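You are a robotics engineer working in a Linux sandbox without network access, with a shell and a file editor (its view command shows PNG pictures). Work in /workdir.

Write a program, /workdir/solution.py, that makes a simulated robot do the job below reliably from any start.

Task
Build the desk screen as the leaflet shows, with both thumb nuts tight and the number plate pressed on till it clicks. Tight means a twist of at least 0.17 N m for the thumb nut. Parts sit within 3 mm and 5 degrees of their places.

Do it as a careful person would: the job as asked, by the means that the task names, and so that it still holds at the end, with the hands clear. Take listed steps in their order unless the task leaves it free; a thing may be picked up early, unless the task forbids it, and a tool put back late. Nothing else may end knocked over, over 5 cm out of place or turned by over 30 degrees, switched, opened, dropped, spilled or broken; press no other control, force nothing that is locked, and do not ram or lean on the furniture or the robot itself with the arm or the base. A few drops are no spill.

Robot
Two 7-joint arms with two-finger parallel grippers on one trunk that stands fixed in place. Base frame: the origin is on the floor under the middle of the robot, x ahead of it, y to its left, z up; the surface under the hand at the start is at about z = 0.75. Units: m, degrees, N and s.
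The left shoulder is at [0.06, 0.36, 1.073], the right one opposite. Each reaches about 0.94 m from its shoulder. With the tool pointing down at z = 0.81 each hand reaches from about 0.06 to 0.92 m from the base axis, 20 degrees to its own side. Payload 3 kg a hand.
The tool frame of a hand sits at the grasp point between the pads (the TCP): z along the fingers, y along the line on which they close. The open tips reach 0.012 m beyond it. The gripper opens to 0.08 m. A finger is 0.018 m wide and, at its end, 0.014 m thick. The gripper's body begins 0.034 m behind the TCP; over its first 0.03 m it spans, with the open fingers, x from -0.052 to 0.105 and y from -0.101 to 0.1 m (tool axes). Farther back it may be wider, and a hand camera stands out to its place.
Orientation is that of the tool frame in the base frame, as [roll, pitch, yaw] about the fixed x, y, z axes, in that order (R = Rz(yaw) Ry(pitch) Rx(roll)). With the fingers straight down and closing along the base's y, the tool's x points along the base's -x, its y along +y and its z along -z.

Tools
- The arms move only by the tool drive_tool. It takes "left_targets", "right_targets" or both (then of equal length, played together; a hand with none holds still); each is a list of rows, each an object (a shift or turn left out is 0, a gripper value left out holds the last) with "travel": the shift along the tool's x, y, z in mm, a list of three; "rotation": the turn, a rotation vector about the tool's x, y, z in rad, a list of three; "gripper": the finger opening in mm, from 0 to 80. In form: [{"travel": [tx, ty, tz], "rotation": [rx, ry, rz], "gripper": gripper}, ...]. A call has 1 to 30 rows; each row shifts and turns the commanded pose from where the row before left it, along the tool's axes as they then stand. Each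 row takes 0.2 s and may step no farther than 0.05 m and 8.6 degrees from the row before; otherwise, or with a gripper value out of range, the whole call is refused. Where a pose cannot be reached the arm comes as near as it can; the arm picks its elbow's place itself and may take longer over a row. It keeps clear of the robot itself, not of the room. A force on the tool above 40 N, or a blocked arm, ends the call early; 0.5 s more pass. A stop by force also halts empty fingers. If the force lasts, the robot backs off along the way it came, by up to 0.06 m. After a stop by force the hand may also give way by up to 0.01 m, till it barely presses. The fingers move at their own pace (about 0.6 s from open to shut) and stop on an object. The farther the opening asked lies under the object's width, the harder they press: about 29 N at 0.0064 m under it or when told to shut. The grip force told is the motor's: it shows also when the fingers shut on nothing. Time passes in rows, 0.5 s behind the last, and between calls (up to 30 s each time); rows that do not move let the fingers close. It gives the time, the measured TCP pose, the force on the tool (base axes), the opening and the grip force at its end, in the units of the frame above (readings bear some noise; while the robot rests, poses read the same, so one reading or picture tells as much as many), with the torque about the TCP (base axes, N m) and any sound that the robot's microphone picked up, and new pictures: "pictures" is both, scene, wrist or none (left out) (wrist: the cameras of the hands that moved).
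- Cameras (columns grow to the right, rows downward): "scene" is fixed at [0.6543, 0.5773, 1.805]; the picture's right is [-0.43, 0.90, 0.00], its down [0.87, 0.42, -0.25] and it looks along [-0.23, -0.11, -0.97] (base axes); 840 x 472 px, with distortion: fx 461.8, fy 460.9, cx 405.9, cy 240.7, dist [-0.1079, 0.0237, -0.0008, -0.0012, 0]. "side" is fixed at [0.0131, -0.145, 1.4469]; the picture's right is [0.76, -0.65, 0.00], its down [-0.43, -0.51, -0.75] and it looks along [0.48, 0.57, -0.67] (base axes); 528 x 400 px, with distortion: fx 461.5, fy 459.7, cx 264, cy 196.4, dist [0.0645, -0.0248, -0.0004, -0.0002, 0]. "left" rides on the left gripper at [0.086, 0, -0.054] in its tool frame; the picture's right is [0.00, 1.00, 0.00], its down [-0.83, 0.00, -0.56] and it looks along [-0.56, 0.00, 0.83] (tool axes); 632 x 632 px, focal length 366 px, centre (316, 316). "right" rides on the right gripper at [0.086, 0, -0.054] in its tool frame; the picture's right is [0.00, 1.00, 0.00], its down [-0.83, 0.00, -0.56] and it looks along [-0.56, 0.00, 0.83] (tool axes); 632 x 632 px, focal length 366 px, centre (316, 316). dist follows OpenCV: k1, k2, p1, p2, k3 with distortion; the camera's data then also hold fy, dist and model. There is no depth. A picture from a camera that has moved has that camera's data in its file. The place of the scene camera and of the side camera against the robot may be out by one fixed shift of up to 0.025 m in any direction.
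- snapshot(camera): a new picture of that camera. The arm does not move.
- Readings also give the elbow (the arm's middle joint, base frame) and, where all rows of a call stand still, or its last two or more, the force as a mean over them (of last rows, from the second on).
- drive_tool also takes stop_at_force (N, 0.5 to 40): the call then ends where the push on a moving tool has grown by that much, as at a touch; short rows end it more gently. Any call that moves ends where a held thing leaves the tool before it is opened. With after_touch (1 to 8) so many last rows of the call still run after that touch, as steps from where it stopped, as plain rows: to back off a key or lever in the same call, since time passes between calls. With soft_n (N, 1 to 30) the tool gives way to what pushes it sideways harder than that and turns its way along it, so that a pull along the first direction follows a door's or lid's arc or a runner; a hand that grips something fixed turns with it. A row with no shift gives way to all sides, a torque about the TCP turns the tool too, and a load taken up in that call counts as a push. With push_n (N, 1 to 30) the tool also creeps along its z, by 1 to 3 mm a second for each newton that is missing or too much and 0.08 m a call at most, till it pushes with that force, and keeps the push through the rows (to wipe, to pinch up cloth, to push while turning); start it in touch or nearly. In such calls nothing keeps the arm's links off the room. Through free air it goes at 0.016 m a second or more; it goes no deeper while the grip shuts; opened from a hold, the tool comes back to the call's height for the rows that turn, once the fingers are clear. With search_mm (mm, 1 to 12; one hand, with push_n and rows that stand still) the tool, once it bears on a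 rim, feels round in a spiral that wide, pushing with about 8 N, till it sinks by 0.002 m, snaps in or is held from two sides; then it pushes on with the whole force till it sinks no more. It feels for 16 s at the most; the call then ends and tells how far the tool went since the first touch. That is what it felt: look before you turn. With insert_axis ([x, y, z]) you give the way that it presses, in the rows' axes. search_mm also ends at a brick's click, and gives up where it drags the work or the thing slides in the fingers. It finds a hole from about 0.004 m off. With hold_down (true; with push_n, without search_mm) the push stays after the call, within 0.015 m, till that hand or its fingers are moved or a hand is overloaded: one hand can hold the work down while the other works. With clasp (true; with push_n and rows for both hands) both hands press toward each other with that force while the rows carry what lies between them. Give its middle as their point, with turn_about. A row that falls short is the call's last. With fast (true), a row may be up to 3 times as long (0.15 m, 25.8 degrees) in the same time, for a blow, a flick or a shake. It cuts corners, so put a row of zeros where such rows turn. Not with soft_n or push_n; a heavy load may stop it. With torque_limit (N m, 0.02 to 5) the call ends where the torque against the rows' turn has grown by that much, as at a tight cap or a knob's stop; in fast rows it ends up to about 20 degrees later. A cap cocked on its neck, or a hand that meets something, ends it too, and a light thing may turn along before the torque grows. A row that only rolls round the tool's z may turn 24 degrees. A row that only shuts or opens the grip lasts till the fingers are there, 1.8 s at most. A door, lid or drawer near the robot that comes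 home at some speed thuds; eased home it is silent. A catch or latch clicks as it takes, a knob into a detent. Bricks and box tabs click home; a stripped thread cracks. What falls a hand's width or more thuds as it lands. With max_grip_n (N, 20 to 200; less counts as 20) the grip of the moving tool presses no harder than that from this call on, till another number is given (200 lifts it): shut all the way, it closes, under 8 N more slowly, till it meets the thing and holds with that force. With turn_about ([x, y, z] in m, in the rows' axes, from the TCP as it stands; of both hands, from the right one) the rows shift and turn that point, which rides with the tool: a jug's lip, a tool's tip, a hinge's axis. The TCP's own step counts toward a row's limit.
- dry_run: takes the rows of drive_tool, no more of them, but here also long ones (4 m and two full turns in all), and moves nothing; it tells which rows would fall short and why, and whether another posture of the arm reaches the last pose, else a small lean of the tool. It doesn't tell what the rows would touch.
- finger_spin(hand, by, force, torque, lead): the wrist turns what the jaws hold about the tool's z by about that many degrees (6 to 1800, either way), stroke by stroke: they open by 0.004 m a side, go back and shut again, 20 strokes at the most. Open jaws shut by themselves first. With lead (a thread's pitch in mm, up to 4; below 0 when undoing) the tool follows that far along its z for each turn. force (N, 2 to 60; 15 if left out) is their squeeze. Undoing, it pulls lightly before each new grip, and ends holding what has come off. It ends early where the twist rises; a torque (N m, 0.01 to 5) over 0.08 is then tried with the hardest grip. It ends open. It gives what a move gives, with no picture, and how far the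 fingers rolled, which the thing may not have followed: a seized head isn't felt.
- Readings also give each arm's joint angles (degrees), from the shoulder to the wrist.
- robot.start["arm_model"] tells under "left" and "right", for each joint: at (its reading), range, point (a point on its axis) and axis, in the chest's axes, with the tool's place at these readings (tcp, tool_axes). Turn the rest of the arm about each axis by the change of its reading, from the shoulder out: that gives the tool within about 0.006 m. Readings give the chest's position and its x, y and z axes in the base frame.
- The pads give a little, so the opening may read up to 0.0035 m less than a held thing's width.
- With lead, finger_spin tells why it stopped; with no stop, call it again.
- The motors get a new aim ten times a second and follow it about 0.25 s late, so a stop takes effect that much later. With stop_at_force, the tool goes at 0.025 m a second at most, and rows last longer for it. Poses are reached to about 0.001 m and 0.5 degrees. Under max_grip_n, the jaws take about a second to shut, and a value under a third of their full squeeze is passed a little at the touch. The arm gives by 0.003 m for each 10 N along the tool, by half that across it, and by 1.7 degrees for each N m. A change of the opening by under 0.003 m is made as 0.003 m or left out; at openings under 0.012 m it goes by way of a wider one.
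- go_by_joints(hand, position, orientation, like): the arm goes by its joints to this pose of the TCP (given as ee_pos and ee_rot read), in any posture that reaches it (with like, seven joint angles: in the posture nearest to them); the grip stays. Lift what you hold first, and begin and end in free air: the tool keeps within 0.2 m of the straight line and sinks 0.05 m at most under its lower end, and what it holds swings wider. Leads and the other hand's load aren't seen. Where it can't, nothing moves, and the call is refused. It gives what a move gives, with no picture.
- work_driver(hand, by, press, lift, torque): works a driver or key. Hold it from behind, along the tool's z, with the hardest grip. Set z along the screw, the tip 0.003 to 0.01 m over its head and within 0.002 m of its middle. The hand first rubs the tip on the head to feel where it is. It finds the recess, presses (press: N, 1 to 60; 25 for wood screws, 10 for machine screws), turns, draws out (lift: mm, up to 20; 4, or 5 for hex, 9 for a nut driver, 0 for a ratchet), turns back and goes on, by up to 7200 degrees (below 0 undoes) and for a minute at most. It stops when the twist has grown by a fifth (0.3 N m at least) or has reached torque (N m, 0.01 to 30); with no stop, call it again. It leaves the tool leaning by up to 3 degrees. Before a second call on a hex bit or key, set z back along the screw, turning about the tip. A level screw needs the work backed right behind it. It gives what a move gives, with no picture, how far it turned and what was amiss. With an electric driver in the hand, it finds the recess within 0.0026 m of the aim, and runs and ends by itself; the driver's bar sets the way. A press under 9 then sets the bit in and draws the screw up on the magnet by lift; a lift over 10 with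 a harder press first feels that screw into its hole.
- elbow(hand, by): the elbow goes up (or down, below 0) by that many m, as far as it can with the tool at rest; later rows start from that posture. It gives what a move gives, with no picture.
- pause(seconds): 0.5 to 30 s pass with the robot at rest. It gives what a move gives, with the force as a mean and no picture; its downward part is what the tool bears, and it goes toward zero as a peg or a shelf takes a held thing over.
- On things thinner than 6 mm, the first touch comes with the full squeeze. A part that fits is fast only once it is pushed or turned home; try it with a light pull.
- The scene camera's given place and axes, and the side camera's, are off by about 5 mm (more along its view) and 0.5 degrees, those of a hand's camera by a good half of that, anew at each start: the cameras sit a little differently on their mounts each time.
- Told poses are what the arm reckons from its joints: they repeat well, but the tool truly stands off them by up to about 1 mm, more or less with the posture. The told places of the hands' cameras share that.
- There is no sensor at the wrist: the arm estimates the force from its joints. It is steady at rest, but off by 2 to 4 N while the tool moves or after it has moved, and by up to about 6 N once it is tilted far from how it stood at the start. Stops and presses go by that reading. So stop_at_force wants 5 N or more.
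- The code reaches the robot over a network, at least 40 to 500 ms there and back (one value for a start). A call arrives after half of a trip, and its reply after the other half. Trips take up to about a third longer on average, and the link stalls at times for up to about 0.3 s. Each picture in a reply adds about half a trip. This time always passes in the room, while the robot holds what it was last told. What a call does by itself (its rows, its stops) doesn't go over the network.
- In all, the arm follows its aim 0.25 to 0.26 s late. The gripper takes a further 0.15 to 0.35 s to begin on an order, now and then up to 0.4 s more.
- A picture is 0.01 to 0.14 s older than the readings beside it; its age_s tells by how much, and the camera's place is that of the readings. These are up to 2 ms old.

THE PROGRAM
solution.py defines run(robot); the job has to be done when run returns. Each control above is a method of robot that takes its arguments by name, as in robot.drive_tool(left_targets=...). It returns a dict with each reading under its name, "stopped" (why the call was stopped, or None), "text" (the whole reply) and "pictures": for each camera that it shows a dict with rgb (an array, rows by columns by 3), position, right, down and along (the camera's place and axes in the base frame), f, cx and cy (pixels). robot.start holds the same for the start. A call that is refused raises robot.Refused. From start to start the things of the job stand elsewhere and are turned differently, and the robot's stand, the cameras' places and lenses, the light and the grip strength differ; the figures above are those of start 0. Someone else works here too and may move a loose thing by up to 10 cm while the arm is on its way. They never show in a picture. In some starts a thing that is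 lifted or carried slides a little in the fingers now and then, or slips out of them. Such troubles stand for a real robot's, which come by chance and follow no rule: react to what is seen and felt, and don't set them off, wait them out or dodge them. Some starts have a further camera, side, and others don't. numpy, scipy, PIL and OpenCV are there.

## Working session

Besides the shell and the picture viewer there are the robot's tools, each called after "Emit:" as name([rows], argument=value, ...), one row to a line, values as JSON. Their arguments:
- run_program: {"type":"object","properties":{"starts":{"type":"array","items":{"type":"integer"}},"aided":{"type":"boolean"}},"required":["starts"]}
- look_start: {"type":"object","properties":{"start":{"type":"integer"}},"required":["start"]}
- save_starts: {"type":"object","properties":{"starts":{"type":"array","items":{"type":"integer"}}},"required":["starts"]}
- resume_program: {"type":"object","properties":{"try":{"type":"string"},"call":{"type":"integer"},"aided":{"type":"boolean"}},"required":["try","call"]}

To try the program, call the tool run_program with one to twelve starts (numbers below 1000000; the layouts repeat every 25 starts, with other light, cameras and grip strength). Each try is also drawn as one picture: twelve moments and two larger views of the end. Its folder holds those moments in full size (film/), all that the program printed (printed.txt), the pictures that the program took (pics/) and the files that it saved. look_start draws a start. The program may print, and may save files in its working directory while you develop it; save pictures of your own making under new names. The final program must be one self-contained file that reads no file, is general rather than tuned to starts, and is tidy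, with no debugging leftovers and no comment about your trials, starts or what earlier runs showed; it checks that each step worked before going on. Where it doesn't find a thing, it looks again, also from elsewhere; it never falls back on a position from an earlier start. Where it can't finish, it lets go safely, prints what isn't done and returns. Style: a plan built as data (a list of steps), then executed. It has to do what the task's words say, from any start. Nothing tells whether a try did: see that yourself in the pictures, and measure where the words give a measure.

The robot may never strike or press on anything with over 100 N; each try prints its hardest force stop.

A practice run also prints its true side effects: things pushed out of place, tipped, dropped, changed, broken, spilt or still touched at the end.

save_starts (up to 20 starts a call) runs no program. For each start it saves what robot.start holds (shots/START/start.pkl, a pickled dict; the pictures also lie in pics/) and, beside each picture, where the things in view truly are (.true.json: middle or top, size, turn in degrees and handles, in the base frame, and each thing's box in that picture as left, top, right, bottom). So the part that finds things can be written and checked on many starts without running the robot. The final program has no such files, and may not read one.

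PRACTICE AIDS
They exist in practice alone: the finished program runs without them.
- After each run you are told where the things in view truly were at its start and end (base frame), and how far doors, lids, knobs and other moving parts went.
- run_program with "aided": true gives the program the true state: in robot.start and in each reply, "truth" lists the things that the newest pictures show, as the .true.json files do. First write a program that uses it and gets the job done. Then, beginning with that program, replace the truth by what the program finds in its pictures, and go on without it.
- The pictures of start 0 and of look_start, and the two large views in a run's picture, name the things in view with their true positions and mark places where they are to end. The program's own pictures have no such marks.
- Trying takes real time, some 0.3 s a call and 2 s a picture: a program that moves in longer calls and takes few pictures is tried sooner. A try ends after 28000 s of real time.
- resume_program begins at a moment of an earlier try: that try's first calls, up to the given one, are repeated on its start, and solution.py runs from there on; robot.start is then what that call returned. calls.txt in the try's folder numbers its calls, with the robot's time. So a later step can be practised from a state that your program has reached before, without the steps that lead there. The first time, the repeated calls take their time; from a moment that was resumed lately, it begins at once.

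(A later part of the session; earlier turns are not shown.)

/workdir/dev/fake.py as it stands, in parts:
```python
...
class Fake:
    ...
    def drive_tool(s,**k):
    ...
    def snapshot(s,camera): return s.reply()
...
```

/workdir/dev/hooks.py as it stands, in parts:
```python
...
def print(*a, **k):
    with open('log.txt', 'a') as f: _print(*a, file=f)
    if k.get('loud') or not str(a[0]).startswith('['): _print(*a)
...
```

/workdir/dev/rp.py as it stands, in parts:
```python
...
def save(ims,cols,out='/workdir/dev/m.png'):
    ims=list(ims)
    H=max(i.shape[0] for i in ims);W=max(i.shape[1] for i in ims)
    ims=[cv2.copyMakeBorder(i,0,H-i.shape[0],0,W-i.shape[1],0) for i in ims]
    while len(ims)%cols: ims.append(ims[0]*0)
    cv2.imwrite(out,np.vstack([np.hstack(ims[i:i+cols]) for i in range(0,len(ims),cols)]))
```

```bash
cd /workdir && grep -n "#8[4-9]\]\|#9[0-6]\]" runs/050_start189914/log.txt | cut -c1-170 | awk '{print}' | head -40; cat runs/050_start189914/printed.txt | tail -40 | cut -c1-260; python3 -c "
from PIL import Image
d='runs/050_start189914/'
ims=[Image.open(d+'v%03d.png'%n).convert('RGB') for n in (36,37,38,39,44,61)]
W=Image.new('RGB',(632*3,632*2))
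for i,m in enumerate(ims): W.paste(m.resize((632,632)),(632*(i%3),632*(i//3)))
W.save('dev/m.png')"
```

```text
141:[ 308.8 #84] settle [-0.22 -0.27  0.23]
142:[ 312.6 #85] feel False miss [ 0.08 -0.57  0.03  0.14 -0.08  0.  ] F [0.7 1.5 0.7] T [-0.15, 0.12, 0.1] q [  1   4  -2 155   0  21 -17]
143:[ 313.8 #86] grip 0 11.799999999999999 39.5 [1.  2.9 2.1]
144:[ 316.3 #87] feel False miss [-0.42 -0.47 -0.67  0.14 -0.08  0.  ] F [ 0.8  0.5 -2.7] T [-0.22, 0.17, 0.04] q [  1  -1  -2 155   0  26 -17]
145:[ 316.3 #87] locate pin board HELD [38] q0.47 moved [ 0.   -0.17 -3.38 -0.13  0.94  0.02] [ 1.19 -0.34 79.7 ] y179.98 t179.05
146:[ 316.3 #87] locate pin board HELD [38] q0.64 moved [ 0.    0.04 -2.56  0.3   0.51 -0.01] [ 0.61  0.47 82.89] y-180.00 t179.41
147:[ 316.3 #87] locate pin board HELD [38] q0.64 moved [0.   0.03 1.6  0.18 0.06 0.06] [-0.04  0.28 82.73] y179.94 t179.81
148:[ 316.3 #87] locate pin board HELD [38] q0.62 moved [ 0.    0.04 -1.56  0.08  1.07  0.05] [ 1.55  0.16 89.88] y179.95 t178.93
149:[ 316.3 #87] locate pin board HELD [38] q0.90 moved [-0.    0.15 -0.51  0.71  0.39  0.01] [ 0.51  1.3  92.83] y179.99 t179.19
150:[ 316.3 #87] locate pin board HELD [38] q0.88 moved [-0.    0.13  3.29  0.58  0.37  0.01] [ 0.47  1.08 93.04] y179.99 t179.31
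151:[ 316.3 #87] locate pin board HELD [38] q0.84 moved [-0.    0.06  6.01  0.2  -0.89  0.03] [-1.59  0.4  94.31] y179.97 t179.09
152:[ 316.3 #87] slid_by pin board 16.5
153:[ 318.7 #88] feel False miss [-0.22 -0.37  0.02  0.12 -0.18  0.  ] F [0.5 1.5 1.3] T [-0.3, 0.2, 0.0] q [  1   1  -2 155   0  24 -17]
154:[ 319.9 #89] grip 26 25.7 0.4 [0.7 1.5 2.7]
155:[ 321.8 #90] TROUBLE Trouble the pin board slid in the fingers
157:[ 326.6 #91] weigh panel stand 39 q0.66 [449.8  325.18 749.5 ] y-16.66 t0.01
158:[ 326.6 #91] locate pin board  [39] q0.29 moved [-3.05 -0.04 -0.03  0.02  0.02  0.49] [461.2  373.92 753.97] y-16.16 t0.03
159:[ 326.6 #91] locate pin board  [39] q0.52 moved [ 0.51  1.38  0.1   0.48 -0.    0.38] [424.91 327.47 772.1 ] y-16.69 t0.48
160:[ 326.6 #91] locate pin board  [39] q0.47 moved [19.89  1.68 -0.06  0.3   0.04 -0.94] [461.62 316.55 771.94] y-16.58 t0.30
161:[ 326.6 #91] locate pin board  [39] q0.28 moved [ 0.03  0.49  0.06  0.41  0.01 -0.92] [454.17 318.76 772.06] y-16.55 t0.41
162:[ 326.6 #91] locate pin board  [39] q0.56 moved [11.3   1.11 -0.16  0.44  0.06  0.33] [423.14 328.04 771.84] y-16.73 t0.45
163:[ 326.6 #91] locate pin board  [39] q0.51 moved [ 0.73  0.85 -0.03  0.35  0.04 -1.02] [466.94 314.92 771.97] y-16.65 t0.35
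164:[ 326.6 #91] locate pin board  [39] q0.46 moved [ 0.77  1.07  0.03  0.12 -0.02  0.44] [425.07 259.09 772.03] y-16.62 t0.12
165:[ 326.6 #91] locate pin board  [39] q0.40 moved [-0.23  2.1   0.02 -0.01  0.   -0.13] [436.41 270.37 772.02] y-17.19 t0.01
166:[ 326.6 #91] locate pin board  [39] q0.02 moved [ 0.43 -2.39  0.06  0.16 -0.02  0.32] [439.78 277.87 772.06] y-15.32 t0.16
167:[ 334.9 #92] weigh panel stand 40 q0.91 [450.62 325.19 749.73] y-16.68 t0.00
168:[ 334.9 #92] locate pin board  [40] q0.25 moved [-1.7  -0.91  0.19 -0.18 -0.03  0.42] [463.07 372.7  754.19] y-16.25 t0.19
169:[ 334.9 #92] locate pin board  [40] q0.20 moved [-2.88 -1.86 -0.17 -0.03  0.01  0.37] [436.71 311.36 771.83] y-16.70 t0.03
170:[ 334.9 #92] locate pin board  [40] q0.55 moved [21.48 -1.63 -0.34  0.15  0.06  0.31] [474.07 300.43 771.66] y-16.76 t0.16
171:[ 334.9 #92] locate pin board  [40] q0.19 moved [ 7.8  -2.45  0.22 -0.13  0.02  0.39] [434.75 311.66 772.22] y-16.67 t0.13
172:[ 334.9 #92] locate pin board  [40] q0.44 moved [15.23 -1.5  -0.06 -0.02  0.06  0.44] [480.13 298.39 771.94] y-16.63 t0.07
173:[ 334.9 #92] locate pin board  [40] q0.26 moved [-20.37  -2.43  -0.23   0.17   0.03   0.44] [395.83 323.95 771.77] y-16.63 t0.17
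174:[ 334.9 #92] locate pin board  [40] q0.45 moved [-0.35  2.8  -0.27 -0.01  0.03  0.41] [438.5  273.07 771.73] y-16.66 t0.03
175:[ 334.9 #92] locate pin board  [40] q0.41 moved [-0.65 -0.06  0.04 -0.11 -0.02  1.24] [451.37 266.41 772.04] y-14.39 t0.11
176:[ 334.9 #92] locate pin board  [40] q0.48 moved [-0.79 -1.69 -0.03  0.   -0.    0.49] [400.8  278.88 771.97] y-15.15 t0.01
177:[ 344.5 #93] weigh panel stand 41 q0.68 [449.99 325.46 749.56] y-16.58 t0.01
178:[ 344.5 #93] locate pin board  [41] q0.57 moved [ 5.58  1.05  0.01  0.09 -0.04  0.04] [469.91 372.8  754.01] y-16.53 t0.10
179:[ 344.5 #93] locate pin board  [41] q0.43 moved [13.61  2.11 -0.14  0.13 -0.    0.37] [457.64 332.32 771.86] y-16.69 t0.13
180:[ 344.5 #93] locate pin board  [41] q0.31 moved [-7.62  2.26 -0.1   0.11  0.11  0.52] [419.39 282.69 771.9 ] y-16.55 t0.16
181:[ 344.5 #93] locate pin board  [41] q0.41 moved [ 0.86  2.5  -0.19  0.11 -0.01  0.41] [457.57 332.43 771.81] y-16.65 t0.11
While trying to stand the first post in its socket: the first post slipped out of the fingers
While trying to slide the pin board into the grooves: the pin board slipped out of the fingers
While trying to slide the pin board into the grooves: the pin board slid in the fingers
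While trying to slide the pin board into the grooves: the pin board is not where it was
While trying to slide the pin board into the grooves: the pin board is not where it was
While trying to slide the pin board into the grooves: the pin board is not where it was
While trying to slide the pin board into the grooves: the pin board is not where it was
Not done: slide the pin board into the grooves; slide the joining rail onto the pin board; slide the frosted pane into the joining rail; lay the top rail over the studs; screw the first thumb nut tight; screw the second thumb nut tight; press the number plate 
```

View /workdir/dev/m.png

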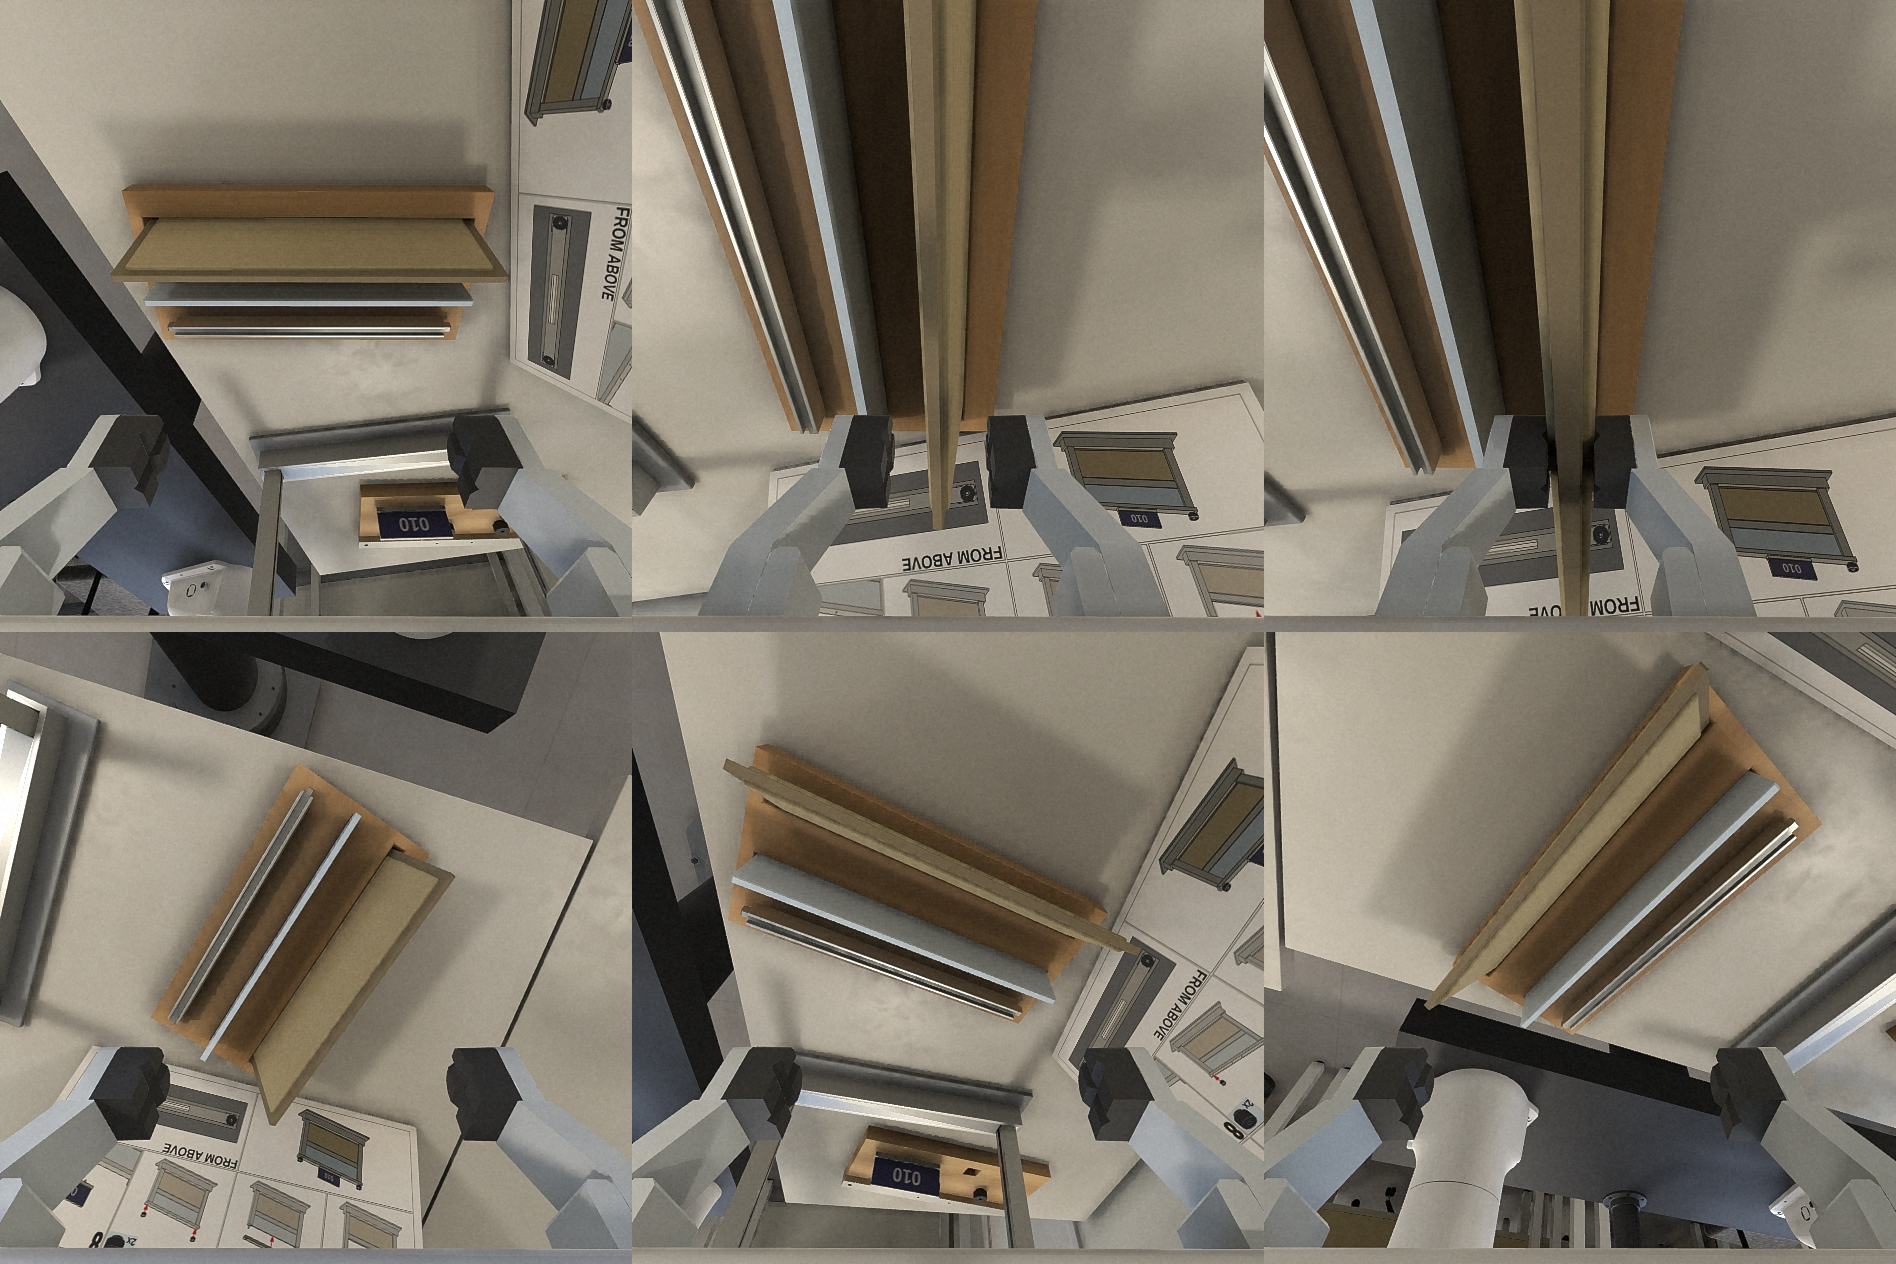

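```bash
cd /workdir && sed -n 80,93p runs/050_start189914/calls.txt | cut -c1-200; cat src/e_arm.py | sed -n 1,300p
```

```text
80 291.5 s drive_tool
81 296.8 s drive_tool
82 304.7 s drive_tool
83 306.8 s drive_tool
84 308.8 s drive_tool
85 312.6 s drive_tool
86 313.8 s drive_tool
87 316.3 s drive_tool
88 318.7 s drive_tool
89 319.9 s drive_tool
90 321.8 s drive_tool
91 326.6 s drive_tool
92 334.9 s drive_tool
93 344.5 s drive_tool


# ---------------------------------------------------------------- moving

class Trouble(Exception):
    """Something did not go as planned."""


def heading(tool):
    """The tool's turn about the vertical: 0 where its camera looks ahead."""
    return np.degrees(np.arctan2(-tool.R[0, 1], tool.R[1, 1]))


def pointing(yaw, pitch=0.0):
    """Fingers down, turned by yaw; pitch turns the camera's view farther downward."""
    return turn(EZ, yaw) @ turn(EY, pitch) @ DOWN.R


class Arm:
    """One arm: its readings, its reach and its moves."""

    CRUISE = TABLE + 265
    MARGIN = 18.0
    GIRTH = 62.0    # radius of the wrist and the forearm

    def __init__(self, cell, hand):
        self.cell, self.hand = cell, hand
        self.side = 1 if hand == 'left' else -1
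        self.shoulder = vec(60, 360 * self.side, 1073)
        self.mount, self.calibrated, self.last_view = CAMERA, False, None
        self.held, self.gape = None, 80.0
        self.aim, self.readings_of_aim = self.pose, 0

    @property
    def pose(self):
        reading = self.cell.reading
        return Pose(1000 * np.array(reading[self.hand + '_ee_pos']),
                    Rotation.from_euler('xyz', reading[self.hand + '_ee_rot'], degrees=True).as_matrix())

    @property
    def opening(self):
        return 1000 * self.cell.reading[self.hand + '_grip_width']

    @property
    def force(self):
        return np.array(self.cell.reading[self.hand + '_force'])

    @property
    def other(self):
        return self.cell.arms[HANDS[self.hand == 'left']]

    @property
    def parking(self):
        """Where the hand waits: high up, on its own side of the work."""
        return Pose((345, self.side * max(500, self.side * self.cell.middle[1] + 300), 1150), pointing(0))

    @property
    def forearm(self):
        wrist = self.aim((0, 0, -207))
        along = unit(1000 * np.array(self.cell.reading[self.hand + '_elbow']) - wrist)
        across = unit(np.cross(EZ, along))
        return FOREARM, Pose(wrist, np.c_[across, np.cross(along, across), along])

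    def bodies(self, tool, opening=None):
        """The shapes and poses of the hand and of what it holds."""
        hand = hand_shape(round(self.opening if opening is None else opening)), tool
        return [hand, (self.held.shape, tool @ self.held.pose)] if self.held else [hand]

    def bearing(self, point):
        return np.degrees(np.arctan2(point[1] - self.shoulder[1], point[0] - self.shoulder[0]))

    def swing(self, tool):
        """The tool's turn against the arm, counted within the range of the last joint."""
        middle = -45 * self.side
        return middle + wrap(heading(tool) - self.bearing(tool.p) - middle)

    def wrist(self, tool):
        """The point where the forearm ends."""
        axis, behind = tool.R[:, 2], tool((0, 0, -207))
        back = self.shoulder - behind
        return behind + 88 * unit(back - axis * (back @ axis))

    def stretch(self, tool):
        return np.linalg.norm(self.shoulder - self.wrist(tool))

    def limb(self, tool):
        """Points along the middle of the wrist and of the forearm with its side plate, with the elbow up."""
        wrist, stretch = self.wrist(tool), self.stretch(tool)
        back = (self.shoulder - wrist) / stretch
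        left = unit(np.cross(back, EZ))
        rise = 12 + np.degrees(np.arccos(min(1.0, (stretch ** 2 + 393 ** 2 - 327 ** 2) / (2 * 393 * stretch))))
        forearm = np.linspace(wrist, wrist + 240 * turn(left, rise) @ back, 13)
        return np.r_[np.linspace(tool((0, 0, -207)), wrist, 5), forearm, forearm - 70 * self.side * left]

    def ease(self, tool):
        """Roughly how many mm a pose lies inside the arm's limits."""
        stretch = self.stretch(tool)
        return min(715 - stretch, stretch - 200, 2 * (156 - abs(self.swing(tool) + 45 * self.side)))

    def drawn_in(self, tool, most):
        """The pose, moved toward the shoulder till it stretches the arm by no more than most."""
        for _ in range(3):
            tool = tool.shifted(max(0.0, self.stretch(tool) - most) * unit((self.shoulder - tool.p) * (1, 1, 0)))
        return tool

    def limb_room(self, tool, things):
        """How near the wrist and the forearm would come to those shapes at their poses."""
        limb = self.limb(tool)
        if limb[:, 2].min() > self.CRUISE + 120:
            return np.inf
        return min((shape.distance(pose.inv(limb)) for shape, pose in things), default=np.inf) - self.GIRTH

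    def room(self, tool, opening=None, ignore=()):
        """How near the arm, the hand and what it holds would come to anything else."""
        bodies = self.bodies(tool, opening)
        things = [(p.shape, p.pose) for p in self.cell.standing() if p not in ignore]
        gaps = [self.limb_room(tool, things), *(pose(shape.points)[:, 2].min() - TABLE for shape, pose in bodies)]
        if self.other not in ignore:
            things += [*self.other.bodies(self.other.aim), self.other.forearm]
        return min(*gaps, *(gap(*body, *thing) for body in bodies for thing in things))

    def overhang(self, tool):
        """How far what the hand holds would stand out into unknown surroundings; they are freer higher up."""
        points = (tool @ self.held.pose)(self.held.shape.points) if self.held else tool.p[None]
        return (self.cell.outside(points) - np.where(points[:, 2] > self.CRUISE + 10, 90, 15)).max()

    def between(self, a, b, step=45.0, eased=True):
        """Poses from a to b, no more than step apart, turning the way that the wrist can."""
        sweep = self.swing(b) + self.bearing(b.p) - self.swing(a) - self.bearing(a.p)
        lean = rotvec(turn(EZ, -sweep) @ b.R @ a.R.T)
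        rows = max(np.linalg.norm(b.p - a.p) / step, (abs(sweep) + np.linalg.norm(lean)) / 8)
        t = np.linspace(0, 1, int(np.ceil(rows * (1.5 if eased else 1) + 1e-6)) + 1)[1:]
        return [Pose(a.p + s * (b.p - a.p), turn(EZ, s * sweep) @ turn(lean, s) @ a.R)
                for s in (t * t * (3 - 2 * t) if eased else t)]

    def reckon_anew(self):
        self.aim, self.readings_of_aim = self.pose, 0

    def call(self, rows, **options):
        """One call of drive_tool; tells why it stopped, if it did."""
        stopped = self.cell.note(self.cell.robot.drive_tool(**{self.hand + '_targets': rows}, **options))['stopped']
        if stopped or 'push_n' in options:
            self.reckon_anew()
        for arm in self.cell.arms.values():
            told = arm is self and 'left the tool' in (stopped or '')
            if arm.held and (told or arm.opening < max(arm.held.width - 5, 2)):
                part = arm.part_with()
                part.pose, part.strayed = part.upright, True
                raise Trouble(f'the {part.name} slipped out of the fingers')
        return stopped

    def part_with(self):
        """Takes note that the held part is no longer in the hand."""
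        part, self.held = self.held, None
        part.pose, part.holder = self.pose @ part.pose, None
        return part

    def follow(self, poses, opening=None, picture=False, **options):
        """Drives through the poses; tells why it stopped short, if it did."""
        rows = []
        for pose in poses:
            step = pose.step_from(self.aim)
            rows.append({'travel': step[:3].tolist(), 'rotation': np.radians(step[3:]).tolist()})
            self.aim = pose
        if opening is not None:
            rows[0]['gripper'] = self.gape = float(opening)
        for first in range(0, len(rows), 30):
            wanted = {'pictures': 'wrist'} if picture and first + 30 >= len(rows) else {}
            stopped = self.call(rows[first:first + 30], **options, **wanted)
            if stopped:
                return stopped
        return None

    def glide(self, poses, **options):
        """Drives through free air and comes to rest; the readings there correct the reckoned aim."""
        stopped = self.follow([*poses, poses[-1], poses[-1]], **options)
        if stopped:
            raise Trouble(f'the {self.hand} arm was stopped: {stopped}')
        miss = self.pose.minus(self.aim)
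        self.readings_of_aim += 1
        far = np.linalg.norm(miss[:3]) > 2.5
        self.aim = self.aim.nudged(miss * (1 if far else max(0.3, 1 / (self.readings_of_aim + 0.3))))
        if np.linalg.norm(miss[:3]) > 15:
            raise Trouble(f'the {self.hand} arm cannot reach its aim')

    def route(self, goal):
        """The shortest of some ways over or round the things between here and the goal."""
        start = self.aim
        across = goal.p - start.p
        distance, aside = np.linalg.norm(across[:2]), unit(np.cross(EZ, across))
        low = max(start.p[2], goal.p[2], self.CRUISE if distance > 150 and not self.held else 0)
        ways = itertools.product((0, 15, 35, 60, 90, 130, 170, 210, 250), (0, 60, -60, 120, -120, 180, -180))
        most = max(700.0, self.stretch(start), self.stretch(goal))
        comfort = lambda poses: min(min(self.ease(p), 20 - self.overhang(p)) for p in poses)
        best = None
        for up, out in sorted(ways, key=lambda way: way[0] + 0.5 * abs(way[1])):
            a, b = (p.raised(low + up - p.p[2]) for p in (start, goal))
            level = [a, *self.between(a, b, 30)]
            shares = [np.linalg.norm(p.p - a.p) / max(distance, 1) for p in level]
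            level = [self.drawn_in(p.shifted(out * np.sin(np.pi * s) * aside), most) for p, s in zip(level, shares)]
            legs = self.between(start, a, 30), self.between(b, goal, 20)
            legs = [[self.drawn_in(p, most) for p in leg] for leg in legs]
            if np.linalg.norm(np.diff([p.p for p in level], axis=0), axis=1).max() > 48:
                continue
            slanted = [p for leg, end in zip(legs, (start, goal)) for p in leg if np.linalg.norm((p.p - end.p)[:2]) > 3]
            if any(self.room(p) < self.MARGIN for p in level) or any(self.room(p) < 8 for p in slanted):
                continue
            if best is None or comfort(level) > best[0]:
                best = comfort(level), [*legs[0], *level[1:], *legs[1]]
            if best[0] >= min(15, comfort((start, goal))) - 1:
                break
        if best is None:
            raise Trouble(f'the {self.hand} arm finds no clear way')
        return best[1]

    def travel(self, goal, **options):
        if np.linalg.norm((goal.p - self.aim.p)[:2]) > 30:
            self.cell.make_way(self)
        self.glide(self.route(goal), **options)

    def park(self):
        """Goes to where it waits; from a tight spot it first draws back without turning."""
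        try:
            way = self.route(self.parking)
        except Trouble:
            self.glide(self.route(self.aim.shifted(150 * unit((self.parking.p - self.aim.p) * (1, 1, 0)))))
            way = self.route(self.parking)
        self.glide(way)

    def square_up(self, tool):
        """High over a pose, turns the arm into the upright plane in which its forearm's room is reckoned."""
        high = self.drawn_in(tool.raised(self.CRUISE + 60 - tool.p[2]), 690)
        self.travel(high)
        q = self.cell.reading[self.hand + '_joint angles']
        like = -self.side * self.bearing(high.p), abs(q[1]) / 2, 0, q[3], 0, q[5], self.side * self.swing(high)
        with suppress(self.cell.robot.Refused):
            self.cell.note(self.cell.robot.go_by_joints(
                hand=self.hand, position=(high.p / 1000).tolist(), like=[float(angle) for angle in like],
                orientation=Rotation.from_matrix(high.R).as_euler('xyz', degrees=True).tolist()))
        self.reckon_anew()

    def look(self, goal=None, opening=None):
        """Takes a picture with the hand's camera, from goal or from where it is."""
        if goal is None:
            self.follow([self.aim], picture=True)
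        else:
            self.travel(goal, opening=opening, picture=True)
        return self.view()

    def view(self):
        cell = self.cell
        reply = cell.reading if self.hand in cell.reading.get('pictures', {}) else cell.robot.snapshot(camera=self.hand)
        tools = {hand: arm.pose for hand, arm in cell.arms.items()}
        self.last_view = View(reply['pictures'][self.hand], self, tools, self.opening)
        return self.last_view

    def settle(self, goal, points, tolerance, tries=7):
        """Approaches goal again and again until those points of the tool frame lie over where they should."""
        for attempt in range(tries):
            miss = np.linalg.norm((self.pose(points) - goal(points))[:, :2], axis=1).max()
            if miss < tolerance * (1 + 0.15 * attempt) and abs(self.pose.p[2] - goal.p[2]) < 1:
                return
            detour = goal.nudged(vec(1.5 * (-1) ** attempt, 1.5, 6, 0.3, 0.3, 0.5 * (-1) ** (attempt // 2)))
            self.glide([*self.between(self.aim, detour, 10), detour, goal.raised(3), goal.raised(1), goal])

    def feel(self, goal, force=7.0, **options):
        """Goes straight to goal, slowly over the last mm; tells whether it met something on the way."""
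        length = np.linalg.norm(goal.p - self.aim.p)
        near = goal.shifted(unit(self.aim.p - goal.p) * min(10, length))
        poses = [*self.between(self.aim, near, 12, eased=False), *self.between(near, goal, 1.5, eased=False)]
        return bool(self.follow(poses, stop_at_force=force, **options))

    def unload(self):
        """Lowers a heavy part bit by bit until the table bears its weight."""
        for _ in range(8):
            if self.force[2] < -4:
                self.follow([self.aim.raised(-down) for down in (0.5, 1, 1.5, 2, 2, 2)])

    def grip(self, opening):
        self.gape = opening or self.gape
        self.call([{'gripper': float(opening)}])

    def twist(self, degrees, step=15.0, **options):
        """Rolls the tool clockwise, as seen from above; tells why it stopped, if it did."""
        row = {'rotation': [0, 0, np.radians(step * np.sign(degrees))]}
        stopped = self.call([row] * round(abs(degrees) / step), **options)
        self.reckon_anew()
        return stopped

    def rise(self):
        """Goes straight up, gently, until the hand and what it holds are clear of everything."""
        for up in range(0, 260, 10):
            if self.room(self.aim.raised(up)) > self.MARGIN or self.ease(self.aim.raised(up + 10)) < -10:
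                break
        if up:
            self.feel(self.aim.raised(up), 15)
```

```bash
cd /workdir && cat src/d_vision.py; cat dev/rp.py dev/res.sh dev/mk.sh
```

```text
# ---------------------------------------------------------------- seeing

class View:
    """A picture with the place that it was taken from."""

    def __init__(self, picture, arm=None, tools=None, opening=0.0):
        self.arm, self.tools, self.opening = arm, tools or {}, opening
        self.focal = vec(picture['f'], picture.get('fy', picture['f']))
        self.centre = vec(picture['cx'], picture['cy']) - 0.5
        image = np.ascontiguousarray(picture['rgb'][..., :3])
        if picture.get('dist') is not None:
            lens = np.array([[self.focal[0], 0, self.centre[0]], [0, self.focal[1], self.centre[1]], [0, 0, 1]])
            image = cv2.undistort(image, lens, np.array(picture['dist'], float))
        self.image = image.astype(np.float32) * np.float32(150 / max(np.percentile(image, 90), 1))
        axes = np.array([picture['right'], picture['down'], picture['along']], float).T
        self.told = Pose(1000 * np.array(picture['position']), Rotation.from_matrix(axes).as_matrix())
        self.shift, self.error, self.rivals = Pose(), np.zeros(6), []
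        rows, columns = np.mgrid[20:image.shape[0] - 20:25, 20:image.shape[1] - 20:25]
        spots = np.c_[columns.ravel(), rows.ravel()]
        self.grain = max(0.5, np.percentile(self.contrast(spots, np.tile((1.0, 0), (len(spots), 1)), 2)[1], 40))

    def camera(self, riding=False):
        """The camera's pose; riding: as it stands to things in the hand."""
        if self.arm is None:
            return self.told
        camera = self.tools[self.arm.hand] @ self.arm.mount
        return camera if riding else self.shift @ camera.stepped(self.error)

    def place_of(self, part):
        return self.tools[part.holder.hand] @ part.pose if part.holder else part.pose

    def pixels(self, local):
        return local[:, :2] / np.maximum(local[:, 2:], 1e-3) * self.focal + self.centre

    def inside(self, local, border=6):
        uv, (height, width) = self.pixels(local), self.image.shape[:2]
        return (local[:, 2] > 20) & (uv > border).all(1) & (uv < (width - border, height - border)).all(1)

    def contrast(self, pixels, normals, reach):
        """The picture's gradient across each edge point, at offsets of up to reach pixels."""
        offsets = np.arange(-reach - 3, reach + 3.01, 0.5)
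        along = normals[:, ::-1] * (-1, 1)
        profile = 0
        for k in (-1.5, 0, 1.5):
            at = (pixels[:, None] + k * along[:, None] + offsets[None, :, None] * normals[:, None]).astype(np.float32)
            profile = profile + cv2.remap(self.image, at, None, cv2.INTER_CUBIC, borderMode=cv2.BORDER_REPLICATE) / 3
        slope = gaussian_filter1d(profile, 1.2, axis=1, order=1)
        return offsets[4:-4], 2 * np.sqrt((slope ** 2).mean(2))[:, 4:-4]

    def clearness(self, contrast):
        """From 0 for the picture's grain to 1 for a plain edge."""
        return np.clip((contrast / self.grain - 2) / 4, 0, 1)

    @cached_property
    def wood(self):
        """From 0 to 1: how much each pixel has the colour of the boards."""
        smooth = cv2.GaussianBlur(self.image, (0, 0), 1.0) + 6
        redness = np.log(smooth[..., 0] / smooth[..., 1])
        lit = smooth[..., 1] > 60
        return np.clip((redness - np.median(redness[lit]) - 0.09) / 0.08, 0, 1)

    def plan(self, image, corner, size, scale, height):
        """An image of this view drawn as a map of the level plane at that height, and where it is known."""
        rows, columns = np.mgrid[:size[1], :size[0]]
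        ground = np.c_[corner[:2] + scale * np.c_[columns.ravel(), rows.ravel()], np.full(rows.size, height)]
        local = self.camera().inv(ground)
        known = self.inside(local)
        if self.arm:
            mount = self.arm.mount
            known[known] = ~hand_blind(round(self.opening)).hides(mount.p, mount(local[known]), grow=1.5)
        at = np.clip(self.pixels(local), -10, 5000).reshape(size[1], size[0], 2).astype(np.float32)
        return cv2.remap(image, at, None, cv2.INTER_LINEAR), known.reshape(size[1], size[0])


class Outline:
    """The edge points of a part that a view should show, and how they move in it with the poses."""

    def __init__(self, view, part, others):
        self.view = view
        self.riding = part.holder is not None and part.holder is view.arm
        camera, pose = view.camera(self.riding), view.place_of(part)
        in_camera = camera.inv @ pose
        points, tangents = part.shape.edges(in_camera.inv.p)
        local = in_camera(points)
        keep = view.inside(local)
        for other in {part, *others}:
            if keep.any() and other.pose is not None:
                to_other = view.place_of(other).inv @ camera
                keep[keep] = ~other.shape.hides(to_other.p, to_other(local[keep]), -0.1 if other is part else 0.3)
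        if view.arm and part.name != 'pads':
            mount = view.arm.mount
            keep[keep] = ~hand_blind(round(view.opening)).hides(mount.p, mount(local[keep]), grow=0.8)
        for hand, tool in view.tools.items():
            if view.arm is None or hand != view.arm.hand:
                to_hand = tool.inv @ camera
                opening = part.width if part.holder else 80
                keep[keep] = ~hand_shape(opening).hides(to_hand.p, to_hand(local[keep]), 1.0)
        run = view.pixels(in_camera(points + 0.1 * tangents)) - view.pixels(local)
        keep &= np.linalg.norm(run, axis=1) > 0.025 * view.focal[0] / np.maximum(local[:, 2], 1)
        self.points, self.local = points[keep], local[keep]
        self.pixels, self.normals = view.pixels(self.local), unit(run[keep])[:, ::-1] * (-1, 1)
        depth, across = self.local[:, 2:], self.normals * view.focal
        slope = np.c_[across / depth, -(across * self.local[:, :2]).sum(1, keepdims=True) / depth ** 2]
        own = slope @ in_camera.R
        self.by_part = np.c_[own, np.radians(np.cross(self.points - pivot_of(part), own))]
        self.by_camera = -np.c_[slope, np.radians(np.cross(self.local, slope))]

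    def __len__(self):
        return len(self.points)

    def unclaimed(self, offsets):
        """For each point and offset: 1, or less where an edge of another part is due."""
        claimed = np.zeros((len(self), len(offsets)))
        for rival in self.view.rivals:
            apart = rival.pixels[None] - self.pixels[:, None]
            across = (apart * self.normals[:, None]).sum(2)
            beside = ((apart ** 2).sum(2) - across ** 2 < 64) & (np.abs(across) < offsets[-1] + 3)
            i, j = np.nonzero(beside & (np.abs(self.normals @ rival.normals.T) > 0.97))
            np.maximum.at(claimed, i, np.exp(-((offsets - across[i, j, None]) / 1.8) ** 4))
        return 1 - 0.85 * claimed

    def match(self, reach):
        """For each point the offset of the nearest edge in the picture, and how clear that edge is."""
        offsets, contrast = self.view.contrast(self.pixels, self.normals, reach)
        mid, before, after = contrast[:, 1:-1], contrast[:, :-2], contrast[:, 2:]
        free = self.unclaimed(offsets[1:-1])
        liking = free * np.minimum(mid, 12 * self.view.grain) * np.exp(-0.5 * (offsets[1:-1] / (0.6 * reach)) ** 2)
        liking[(mid <= before) | (mid < after)] = 0
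        best = np.arange(len(self)), liking.argmax(1)
        a, b, c = before[best], mid[best], after[best]
        offset = offsets[1:-1][best[1]] + np.clip(0.25 * (a - c) / np.minimum(a - 2 * b + c, -1e-6), -0.5, 0.5)
        return offset, self.view.clearness(b) * free[best] * (liking[best] > 0)


def pivot_of(part):
    """The point of a part that it turns about: where it is held, else where it stands."""
    return part.pose.inv.p if part.holder else np.zeros(3)


def outlines(views, part, others):
    return [o for o in (Outline(view, part, others) for view in views) if len(o) >= 4]


def expectation(part, views):
    """The pose that a part's support or the pads give it, and how firmly (mm and degrees, along its own axes)."""
    if part.holder:
        across = 0.4 if any(view.arm is part.holder for view in views) else 1e-3
        return part.pose, vec(4, across, 4, across, 4, across)
    return part.upright, vec(5, 5, 0.6, part.lean, min(part.lean, 0.3), 5)


def slide(views, part, others, span):
    """Tries all steps of the part within span (mm and degrees) and takes the one that lies best on the edges."""
    seen = outlines(views, part, others)
    if not seen:
        return
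    slopes = np.concatenate([o.by_part for o in seen])
    sharpness = np.percentile(np.abs(slopes), 90, axis=0)
    counts = np.minimum(np.ceil(np.array(span) * sharpness / 1.2), 14).astype(int)
    steps = np.array(list(itertools.product(*(np.linspace(-s, s, 2 * n + 1) * (n > 0) for s, n in zip(span, counts)))))
    score = -0.02 * len(slopes) * ((steps / np.maximum(span, 1e-6)) ** 2).sum(1)
    for o in seen:
        shifts = steps @ o.by_part.T
        reach = int(min(np.abs(shifts).max() + 2, 60))
        offsets, contrast = o.view.contrast(o.pixels, o.normals, reach)
        fit = gaussian_filter1d(np.tanh(contrast / (10 * o.view.grain)) * o.unclaimed(offsets), 1.0, axis=1)
        index = np.clip(np.rint((shifts - offsets[0]) * 2).astype(int), 0, len(offsets) - 1)
        score += fit[np.arange(len(o)), index] @ rarity(o.by_part, slopes)
    part.pose = part.pose.stepped(steps[score.argmax()], pivot_of(part))


def rarity(slopes, among):
    """Weights that let the few edges across a long part count beside the many along it."""
    share = unit(among[:, :3]) ** 2
    return unit(slopes[:, :3]) ** 2 @ (1 / np.sqrt(3 * share.mean(0) + 0.05))


def refine(views, parts, others, reaches=(3, 2.5, 2, 1.5), calibrate=None):
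    """Least squares of the parts' poses on the edges; with calibrate, of that arm's camera mount too."""
    priors = [(p.pose, np.full(6, 1e-3)) if p.name == 'pads' else expectation(p, views) for p in parts]
    size = 6 * (len(parts) + len(views) + 1)
    for reach in reaches:
        normal, pull = np.zeros((size, size)), np.zeros(size)
        for (i, part), (j, view) in itertools.product(enumerate(parts), enumerate(views, len(parts))):
            o = Outline(view, part, others)
            if len(o) < 4:
                continue
            offset, clear = o.match(reach)
            weight = 2.0 * clear / (1 + (offset / (0.3 * reach)) ** 2)
            slopes = np.zeros((len(o), size))
            slopes[:, 6 * i:6 * i + 6] = o.by_part
            slopes[:, 6 * j:6 * j + 6] = 0 if o.riding else o.by_camera
            slopes[:, -6:] = o.by_camera if calibrate else 0
            normal += slopes.T @ (slopes * weight[:, None])
            pull += slopes.T @ (weight * offset)
        now = [*(p.pose.step_from(mean, pivot_of(p)) for p, (mean, _) in zip(parts, priors)),
               *(view.error for view in views), calibrate.mount.step_from(CAMERA) if calibrate else np.zeros(6)]
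        spread = [*(s for _, s in priors), *[np.repeat((0.15, 0.03), 3)] * len(views), np.repeat((3.0, 0.35), 3)]
        firmness = np.concatenate(spread) ** -2.0
        steps = np.linalg.solve(normal + np.diag(firmness), pull - firmness * np.concatenate(now)).reshape(-1, 6)
        for part, step in zip(parts, steps):
            part.pose = part.pose.stepped(step, pivot_of(part))
        for view, step in zip(views, steps[len(parts):]):
            view.error = view.error + step
        if calibrate:
            calibrate.mount = calibrate.mount.stepped(steps[-1])
    for view in views:
        view.error = view.error * (len(views) > 1)


def support(views, part, others, axes=(0, 1)):
    """The share of the part's edges that the pictures bear out, along the worst of those axes (or of all seen)."""
    found, wanted = np.zeros(3), np.zeros(3)
    for o in outlines(views, part, others):
        offset, clear = o.match(2.5)
        share = unit(o.by_part[:, :3]) ** 2
        found += (np.minimum(2 * clear, 1) * np.exp(-(offset / 1.1) ** 4)) @ share
        wanted += share.sum(0)
    return (found / (wanted + 1.0))[list(axes) or wanted >= min(8.0, wanted.max())].min()


def locate(views, part, others, span=(4, 4, 0, 0, 0, 1.5), axes=(0, 1)):
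    """Fits a part that lies near its believed pose, and tells how well the pictures bear that out."""
    for view in views:
        view.rivals = [o for other in others if other is not part for o in outlines([view], other, others)]
    slide(views, part, others, span)
    refine(views, [part], others)
    for view in views:
        view.rivals = []
    return support(views, part, others, axes)


def peaks(scores, corner, scale, yaws, count, apart):
    """The best separate places in a stack of score maps, one map a yaw: (score, x, y, yaw)."""
    best, which = scores.max(0), scores.argmax(0)
    found = []
    for _ in range(count):
        row, column = np.unravel_index(best.argmax(), best.shape)
        found.append((best[row, column], corner[0] + scale * column, corner[1] + scale * row, yaws[which[row, column]]))
        cv2.circle(best, (int(column), int(row)), int(apart / scale), -1e9, -1)
    return found


def wooden_boards(views, low, high, scale=5.0):
    """Likely places of the two boards between the corners low and high, by their colour."""
    size = np.ceil((high - low) / scale).astype(int) + 1
    wood, known = np.zeros(size[::-1], np.float32), np.zeros(size[::-1], bool)
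    for view in views:
        colour, shown = view.plan(view.wood, low, size, scale, TABLE + BOARD_TOP)
        wood, known = np.maximum(wood, colour * shown), known | shown
    evidence = (wood - 0.25 * known).astype(np.float32)
    half = int(215 / scale)
    y, x = scale * np.mgrid[-half:half + 1, -half:half + 1]
    yaws, scores = np.arange(-90, 90, 3.0), []
    for a in np.radians(yaws):
        beyond = np.maximum(np.abs(x * np.cos(a) + y * np.sin(a)) - 163, np.abs(y * np.cos(a) - x * np.sin(a)) - 81)
        mask = np.where(beyond < 0, 1.0, np.where(beyond < 25, -1.0, 0)) / (beyond < 0).sum()
        scores.append(cv2.filter2D(evidence, -1, mask.astype(np.float32), borderType=cv2.BORDER_CONSTANT))
    return [p[1:] for p in peaks(np.array(scores), low, scale, yaws, 4, 200) if p[0] > 0.04]


def likely_places(view, shape, floor, around, radius, count=8):
    """Likely places of an upright shape within radius of a point, by its edges as seen from above."""
    reach = shape.ball[1]
    scale = 2.0 if reach > 100 else 1.0
    level = (np.abs(shape.tangents[:, 2]) < 0.1) & (shape.points[:, 2] > 3)
    level &= ~shape.hides(vec(0, 0, 1e5), shape.points + 0.3 * EZ)
    points, tangents = shape.points[level], shape.tangents[level]
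    weights = rarity(tangents, tangents)
    half, wide = int(reach / scale) + 2, int(radius / scale)
    corner = around[:2] - scale * (half + wide)
    period = {NUT: 1, POST: 360, PLATE.on_side: 360}.get(shape, 180)
    yaws = np.arange(-90, period - 90, min(6.0, 110 / reach * scale))
    scores = np.zeros((len(yaws), 2 * wide + 1, 2 * wide + 1), np.float32)
    heights = np.rint(points[:, 2] / 4)
    for height in np.unique(heights):
        at = heights == height
        image, known = view.plan(view.image, corner, [2 * (half + wide) + 1] * 2, scale, floor + points[at, 2].mean())
        image = cv2.GaussianBlur(image, (0, 0), 0.7)
        doubled = ((cv2.Sobel(image, -1, 1, 0) + 1j * cv2.Sobel(image, -1, 0, 1)) ** 2).mean(2) / 64
        doubled *= cv2.erode(known.astype(np.uint8), np.ones((5, 5))) / (np.abs(doubled) + (4 * view.grain) ** 2)
        field = cv2.GaussianBlur(np.dstack([doubled.real, doubled.imag]).astype(np.float32), (0, 0), 0.8)
        for k, yaw in enumerate(yaws):
            spot = np.rint(points[at] @ turn(EZ, yaw).T / scale).astype(int) + half
            angle = 2 * (np.arctan2(tangents[at, 1], tangents[at, 0]) + np.radians(yaw))
            template = np.zeros((2 * half + 1, 2 * half + 1, 2), np.float32)
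            np.add.at(template, (spot[:, 1], spot[:, 0]), -np.c_[np.cos(angle), np.sin(angle)] * weights[at, None])
            scores[k] += cv2.matchTemplate(field, template, cv2.TM_CCORR)
    return [flat(x, y, floor, yaw) for _, x, y, yaw in peaks(scores, corner + scale * half, scale, yaws, count, 12)]


def calibrate_by_pads(view):
    """Sets a hand camera's mount from where its picture shows the finger pads."""
    arm = view.arm
    pads, found = Part('pads', pad_outline(view.opening), pose=Pose(), holder=arm), []
    for start in itertools.product((-5, 0, 5), (-5, 0, 5), range(-15, 16, 5)):
        arm.mount = CAMERA @ Pose(start)
        for span in (5, 1.5):
            slide([view], pads, [], (span, span, span, 0, 0, 0))
            arm.mount, pads.pose = pads.pose.inv @ arm.mount, Pose()
        refine([view], [pads], [], calibrate=arm)
        found.append((support([view], pads, [], ()), arm.mount))
    arm.mount = max(found, key=lambda fit: fit[0])[1]
"""offline replay helpers: load(run, n) -> view, parts"""
import sys,pickle,glob,copy
for f in 'a_geom b_shape c_kit d_vision'.split(): exec(open(f'/workdir/src/{f}.py').read())
np.set_printoptions(precision=2,suppress=True,linewidth=200)
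class A:
    def __init__(s,h): s.hand=h; s.mount=CAMERA
def rdir(run): return glob.glob(f'/workdir/runs/{int(run):03d}_*')[0] if str(run).isdigit() else run
def load(run,n,state_from=None):
    d=pickle.load(open(f'{rdir(run)}/v{n:03d}.pkl','rb'))
    pic=dict(d['pic']); pic['rgb']=cv2.imread(f'{rdir(run)}/v{n:03d}.png')[:,:,::-1]
    arms={h:A(h) for h in HANDS}; a=arms[d['hand']]; a.mount=Pose(*d['mount'])
    v=View(pic,a,{h:Pose(*t) for h,t in d['tools'].items()},d['opening']); v.id=n; v.truth=d['truth']
    st=d['state'] if state_from is None else pickle.load(open(f'{rdir(run)}/v{state_from:03d}.pkl','rb'))['state']
    parts=new_kit()
    for k,(pose,floor,holder,fitted,board) in st.items():
        p=parts[k]; p.pose=None if pose is None else Pose(*pose); p.floor=floor; p.holder=arms.get(holder); p.fitted=fitted; p.board=board
    return v,parts
def draw(v,parts,names=None,centre=None,size=632,sc=1,label=''):
    known=[p for p in parts.values() if p.pose is not None]
    im=v.image[:,:,::-1]
    if centre is None: c=np.array([316,316.])
    elif len(centre)==3: c=v.pixels(v.camera().inv(np.array([centre],float)))[0]
    else: c=np.array(centre,float)
    c=np.rint(c).astype(int); o=c-size//2
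    im=cv2.copyMakeBorder(im,1000,1000,1000,1000,0)[o[1]+1000:o[1]+1000+size,o[0]+1000:o[0]+1000+size]
    im=np.clip(im*235/max(1,np.percentile(im,99.5)),0,255).astype(np.uint8)
    im=cv2.resize(im,None,fx=sc,fy=sc,interpolation=cv2.INTER_CUBIC)
    for p in known:
        if names is not None and p.name not in names: continue
        O=Outline(v,p,known)
        if len(O)==0: continue
        off,cl=O.match(2.5)
        for px,f,k in zip(O.pixels,off,cl):
            q=((px-o+0.5)*sc-0.5)*16
            cv2.circle(im,(int(q[0]),int(q[1])),20,(0,255,0) if (k>0.3 and abs(f)<1) else (0,0,255),-1,cv2.LINE_AA,4)
    im=im[::-1,::-1].copy()
    cv2.putText(im,f'{v.id} {label}',(4,16),0,0.5,(0,255,255),1)
    return im
def save(ims,cols,out='/workdir/dev/m.png'):
    ims=list(ims)
    H=max(i.shape[0] for i in ims);W=max(i.shape[1] for i in ims)
    ims=[cv2.copyMakeBorder(i,0,H-i.shape[0],0,W-i.shape[1],0) for i in ims]
    while len(ims)%cols: ims.append(ims[0]*0)
    cv2.imwrite(out,np.vstack([np.hstack(ims[i:i+cols]) for i in range(0,len(ims),cols)]))
#!/bin/bash
# res.sh rundir last-view first-step [last-step] : dev build that resumes the plan
cat > /workdir/dev/x3.py <<EOT
def run(robot):
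    cell = Cell(robot); restore(cell, '$1', $2)
    for index, step in list(enumerate(PLAN))[$3:${4:-99}]:
        if not carry_out(cell, step):
            give_up(cell); print('Not done', step.what); return
    print('done')
EOT
/workdir/dev/mk.sh dev/x3.py
#!/bin/bash
# mk.sh [final | extra dev files]
cd /workdir
if [ "$1" = final ]; then cat src/*.py > solution.py; else cat src/*.py dev/hooks.py "$@" > solution.py; fi
python3 -m py_compile solution.py && wc -l solution.py
```

```bash
cd /workdir && cat > solution.py <<'EOT'
def run(robot):
    def show(tag):
        r = robot.snapshot(camera='left')
        for t in r.get('truth') or []:
            if 'pin' in str(t.get('name', t)):
                print(tag, t)
        print(tag, r.get('left_ee_pos'), r.get('left_force'), r.get('left_grip_width'))
    show('start')
    for k in range(6):
        r = robot.drive_tool(left_targets=[{'travel': [0, 0, 1.5]}] * 3, stop_at_force=7)
        print(r['stopped'], r['left_ee_pos'], r['left_force'])
        show(k)
        if r['stopped']:
            break
EOT
```

```text
(no output)
```

Emit:
resume_program(try="050_start189914", call=87, aided=true)

```text
start 189914: the program ran to its end; ended at 322 s after 9 calls; force stops 0; side effects: screen pins is still touched; picture: runs/051_start189914/film.png
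truly, at the start (base frame, m): screen foot middle [0.461, 0.028, 0.769], turned 173.0 degrees; grooved post middle [0.594, -0.154, 0.862], turned -104.0 degrees; grooved post middle [0.671, -0.173, 0.862], turned -14.0 degrees; pin board middle [0.465, 0.375, 0.804], turned -17.0 degrees; joining rail middle [0.435, 0.275, 0.782], turned -17.0 degrees; frosted pane middle [0.45, 0.323, 0.787], turned -17.0 degrees; top rail middle [0.54, -0.243, 0.777], turned -14.0 degrees; thumb nut middle [0.532, -0.193, 0.779], turned -104.0 degrees; thumb nut middle [0.62, -0.215, 0.78], turned -104.0 degrees; number plate middle [0.482, -0.126, 0.792], turned -14.0 degrees; fittings board middle [0.554, -0.19, 0.761], turned -104.0 degrees; screen leaflet middle [0.743, 0.346, 0.883], turned -90.0 degrees; light switch rocker middle [0.885, -0.2, 1.193], turned to 7.0 degrees (shut -7.0, open 7.0); panel stand middle [0.451, 0.327, 0.761], turned -107.0 degrees
truly, at the end (base frame, m): screen foot middle [0.461, 0.028, 0.769], turned 173.0 degrees; grooved post middle [0.61, 0.01, 0.869], turned 173.0 degrees; grooved post middle [0.313, 0.047, 0.869], turned -7.0 degrees; pin board middle [0.465, 0.368, 0.815], turned -17.0 degrees; joining rail middle [0.435, 0.273, 0.782], turned -17.0 degrees; frosted pane middle [0.449, 0.321, 0.787], turned -17.0 degrees; top rail middle [0.54, -0.243, 0.777], turned -14.0 degrees; thumb nut middle [0.532, -0.193, 0.779], turned -104.0 degrees; thumb nut middle [0.62, -0.215, 0.78], turned -104.0 degrees; number plate middle [0.482, -0.126, 0.792], turned -14.0 degrees; panel stand middle [0.45, 0.326, 0.761], turned -107.0 degrees; screen leaflet middle [0.743, 0.346, 0.883], turned -90.0 degrees
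truly, parts that move: light switch rocker turns from -7 (shut) to 7 (open) degrees: 7 at the start, 7 to 7 on the way, 7 at the end
start {'name': 'pin board', 'centre': [0.465, 0.368, 0.828], 'size': [0.291, 0.012, 0.1], 'yaw': -17.0, 'tilt': 2, 'foot_top_z': [0.778, 0.878]}
start None None None
None [0.4675, 0.3659, 0.8692] [-2.1, -0.6, 0.9]
0 {'name': 'pin board', 'centre': [0.465, 0.368, 0.824], 'size': [0.291, 0.012, 0.1], 'yaw': -17.0, 'tilt': 2, 'foot_top_z': [0.773, 0.874]}
0 None None None
None [0.4674, 0.366, 0.865] [-0.5, 0.8, 0.5]
1 {'name': 'pin board', 'centre': [0.465, 0.368, 0.819], 'size': [0.291, 0.012, 0.1], 'yaw': -17.0, 'tilt': 2, 'foot_top_z': [0.769, 0.869]}
1 None None None
None [0.4678, 0.366, 0.8608] [0.5, 1.1, 3.0]
2 {'name': 'pin board', 'centre': [0.465, 0.368, 0.815], 'size': [0.291, 0.012, 0.1], 'yaw': -17.0, 'tilt': 2, 'foot_top_z': [0.765, 0.865]}
2 None None None
stopped in row 3 (left hand): the force on the tool changed by as much as was asked; the commanded pose now lies on the row's line, as far along as the tool got [0.4679, 0.3663, 0.8608] [0.4, 1.3, 3.0]
3 {'name': 'pin board', 'centre': [0.465, 0.368, 0.815], 'size': [0.291, 0.012, 0.1], 'yaw': -17.0, 'tilt': 1, 'foot_top_z': [0.765, 0.865]}
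3 None None None
```

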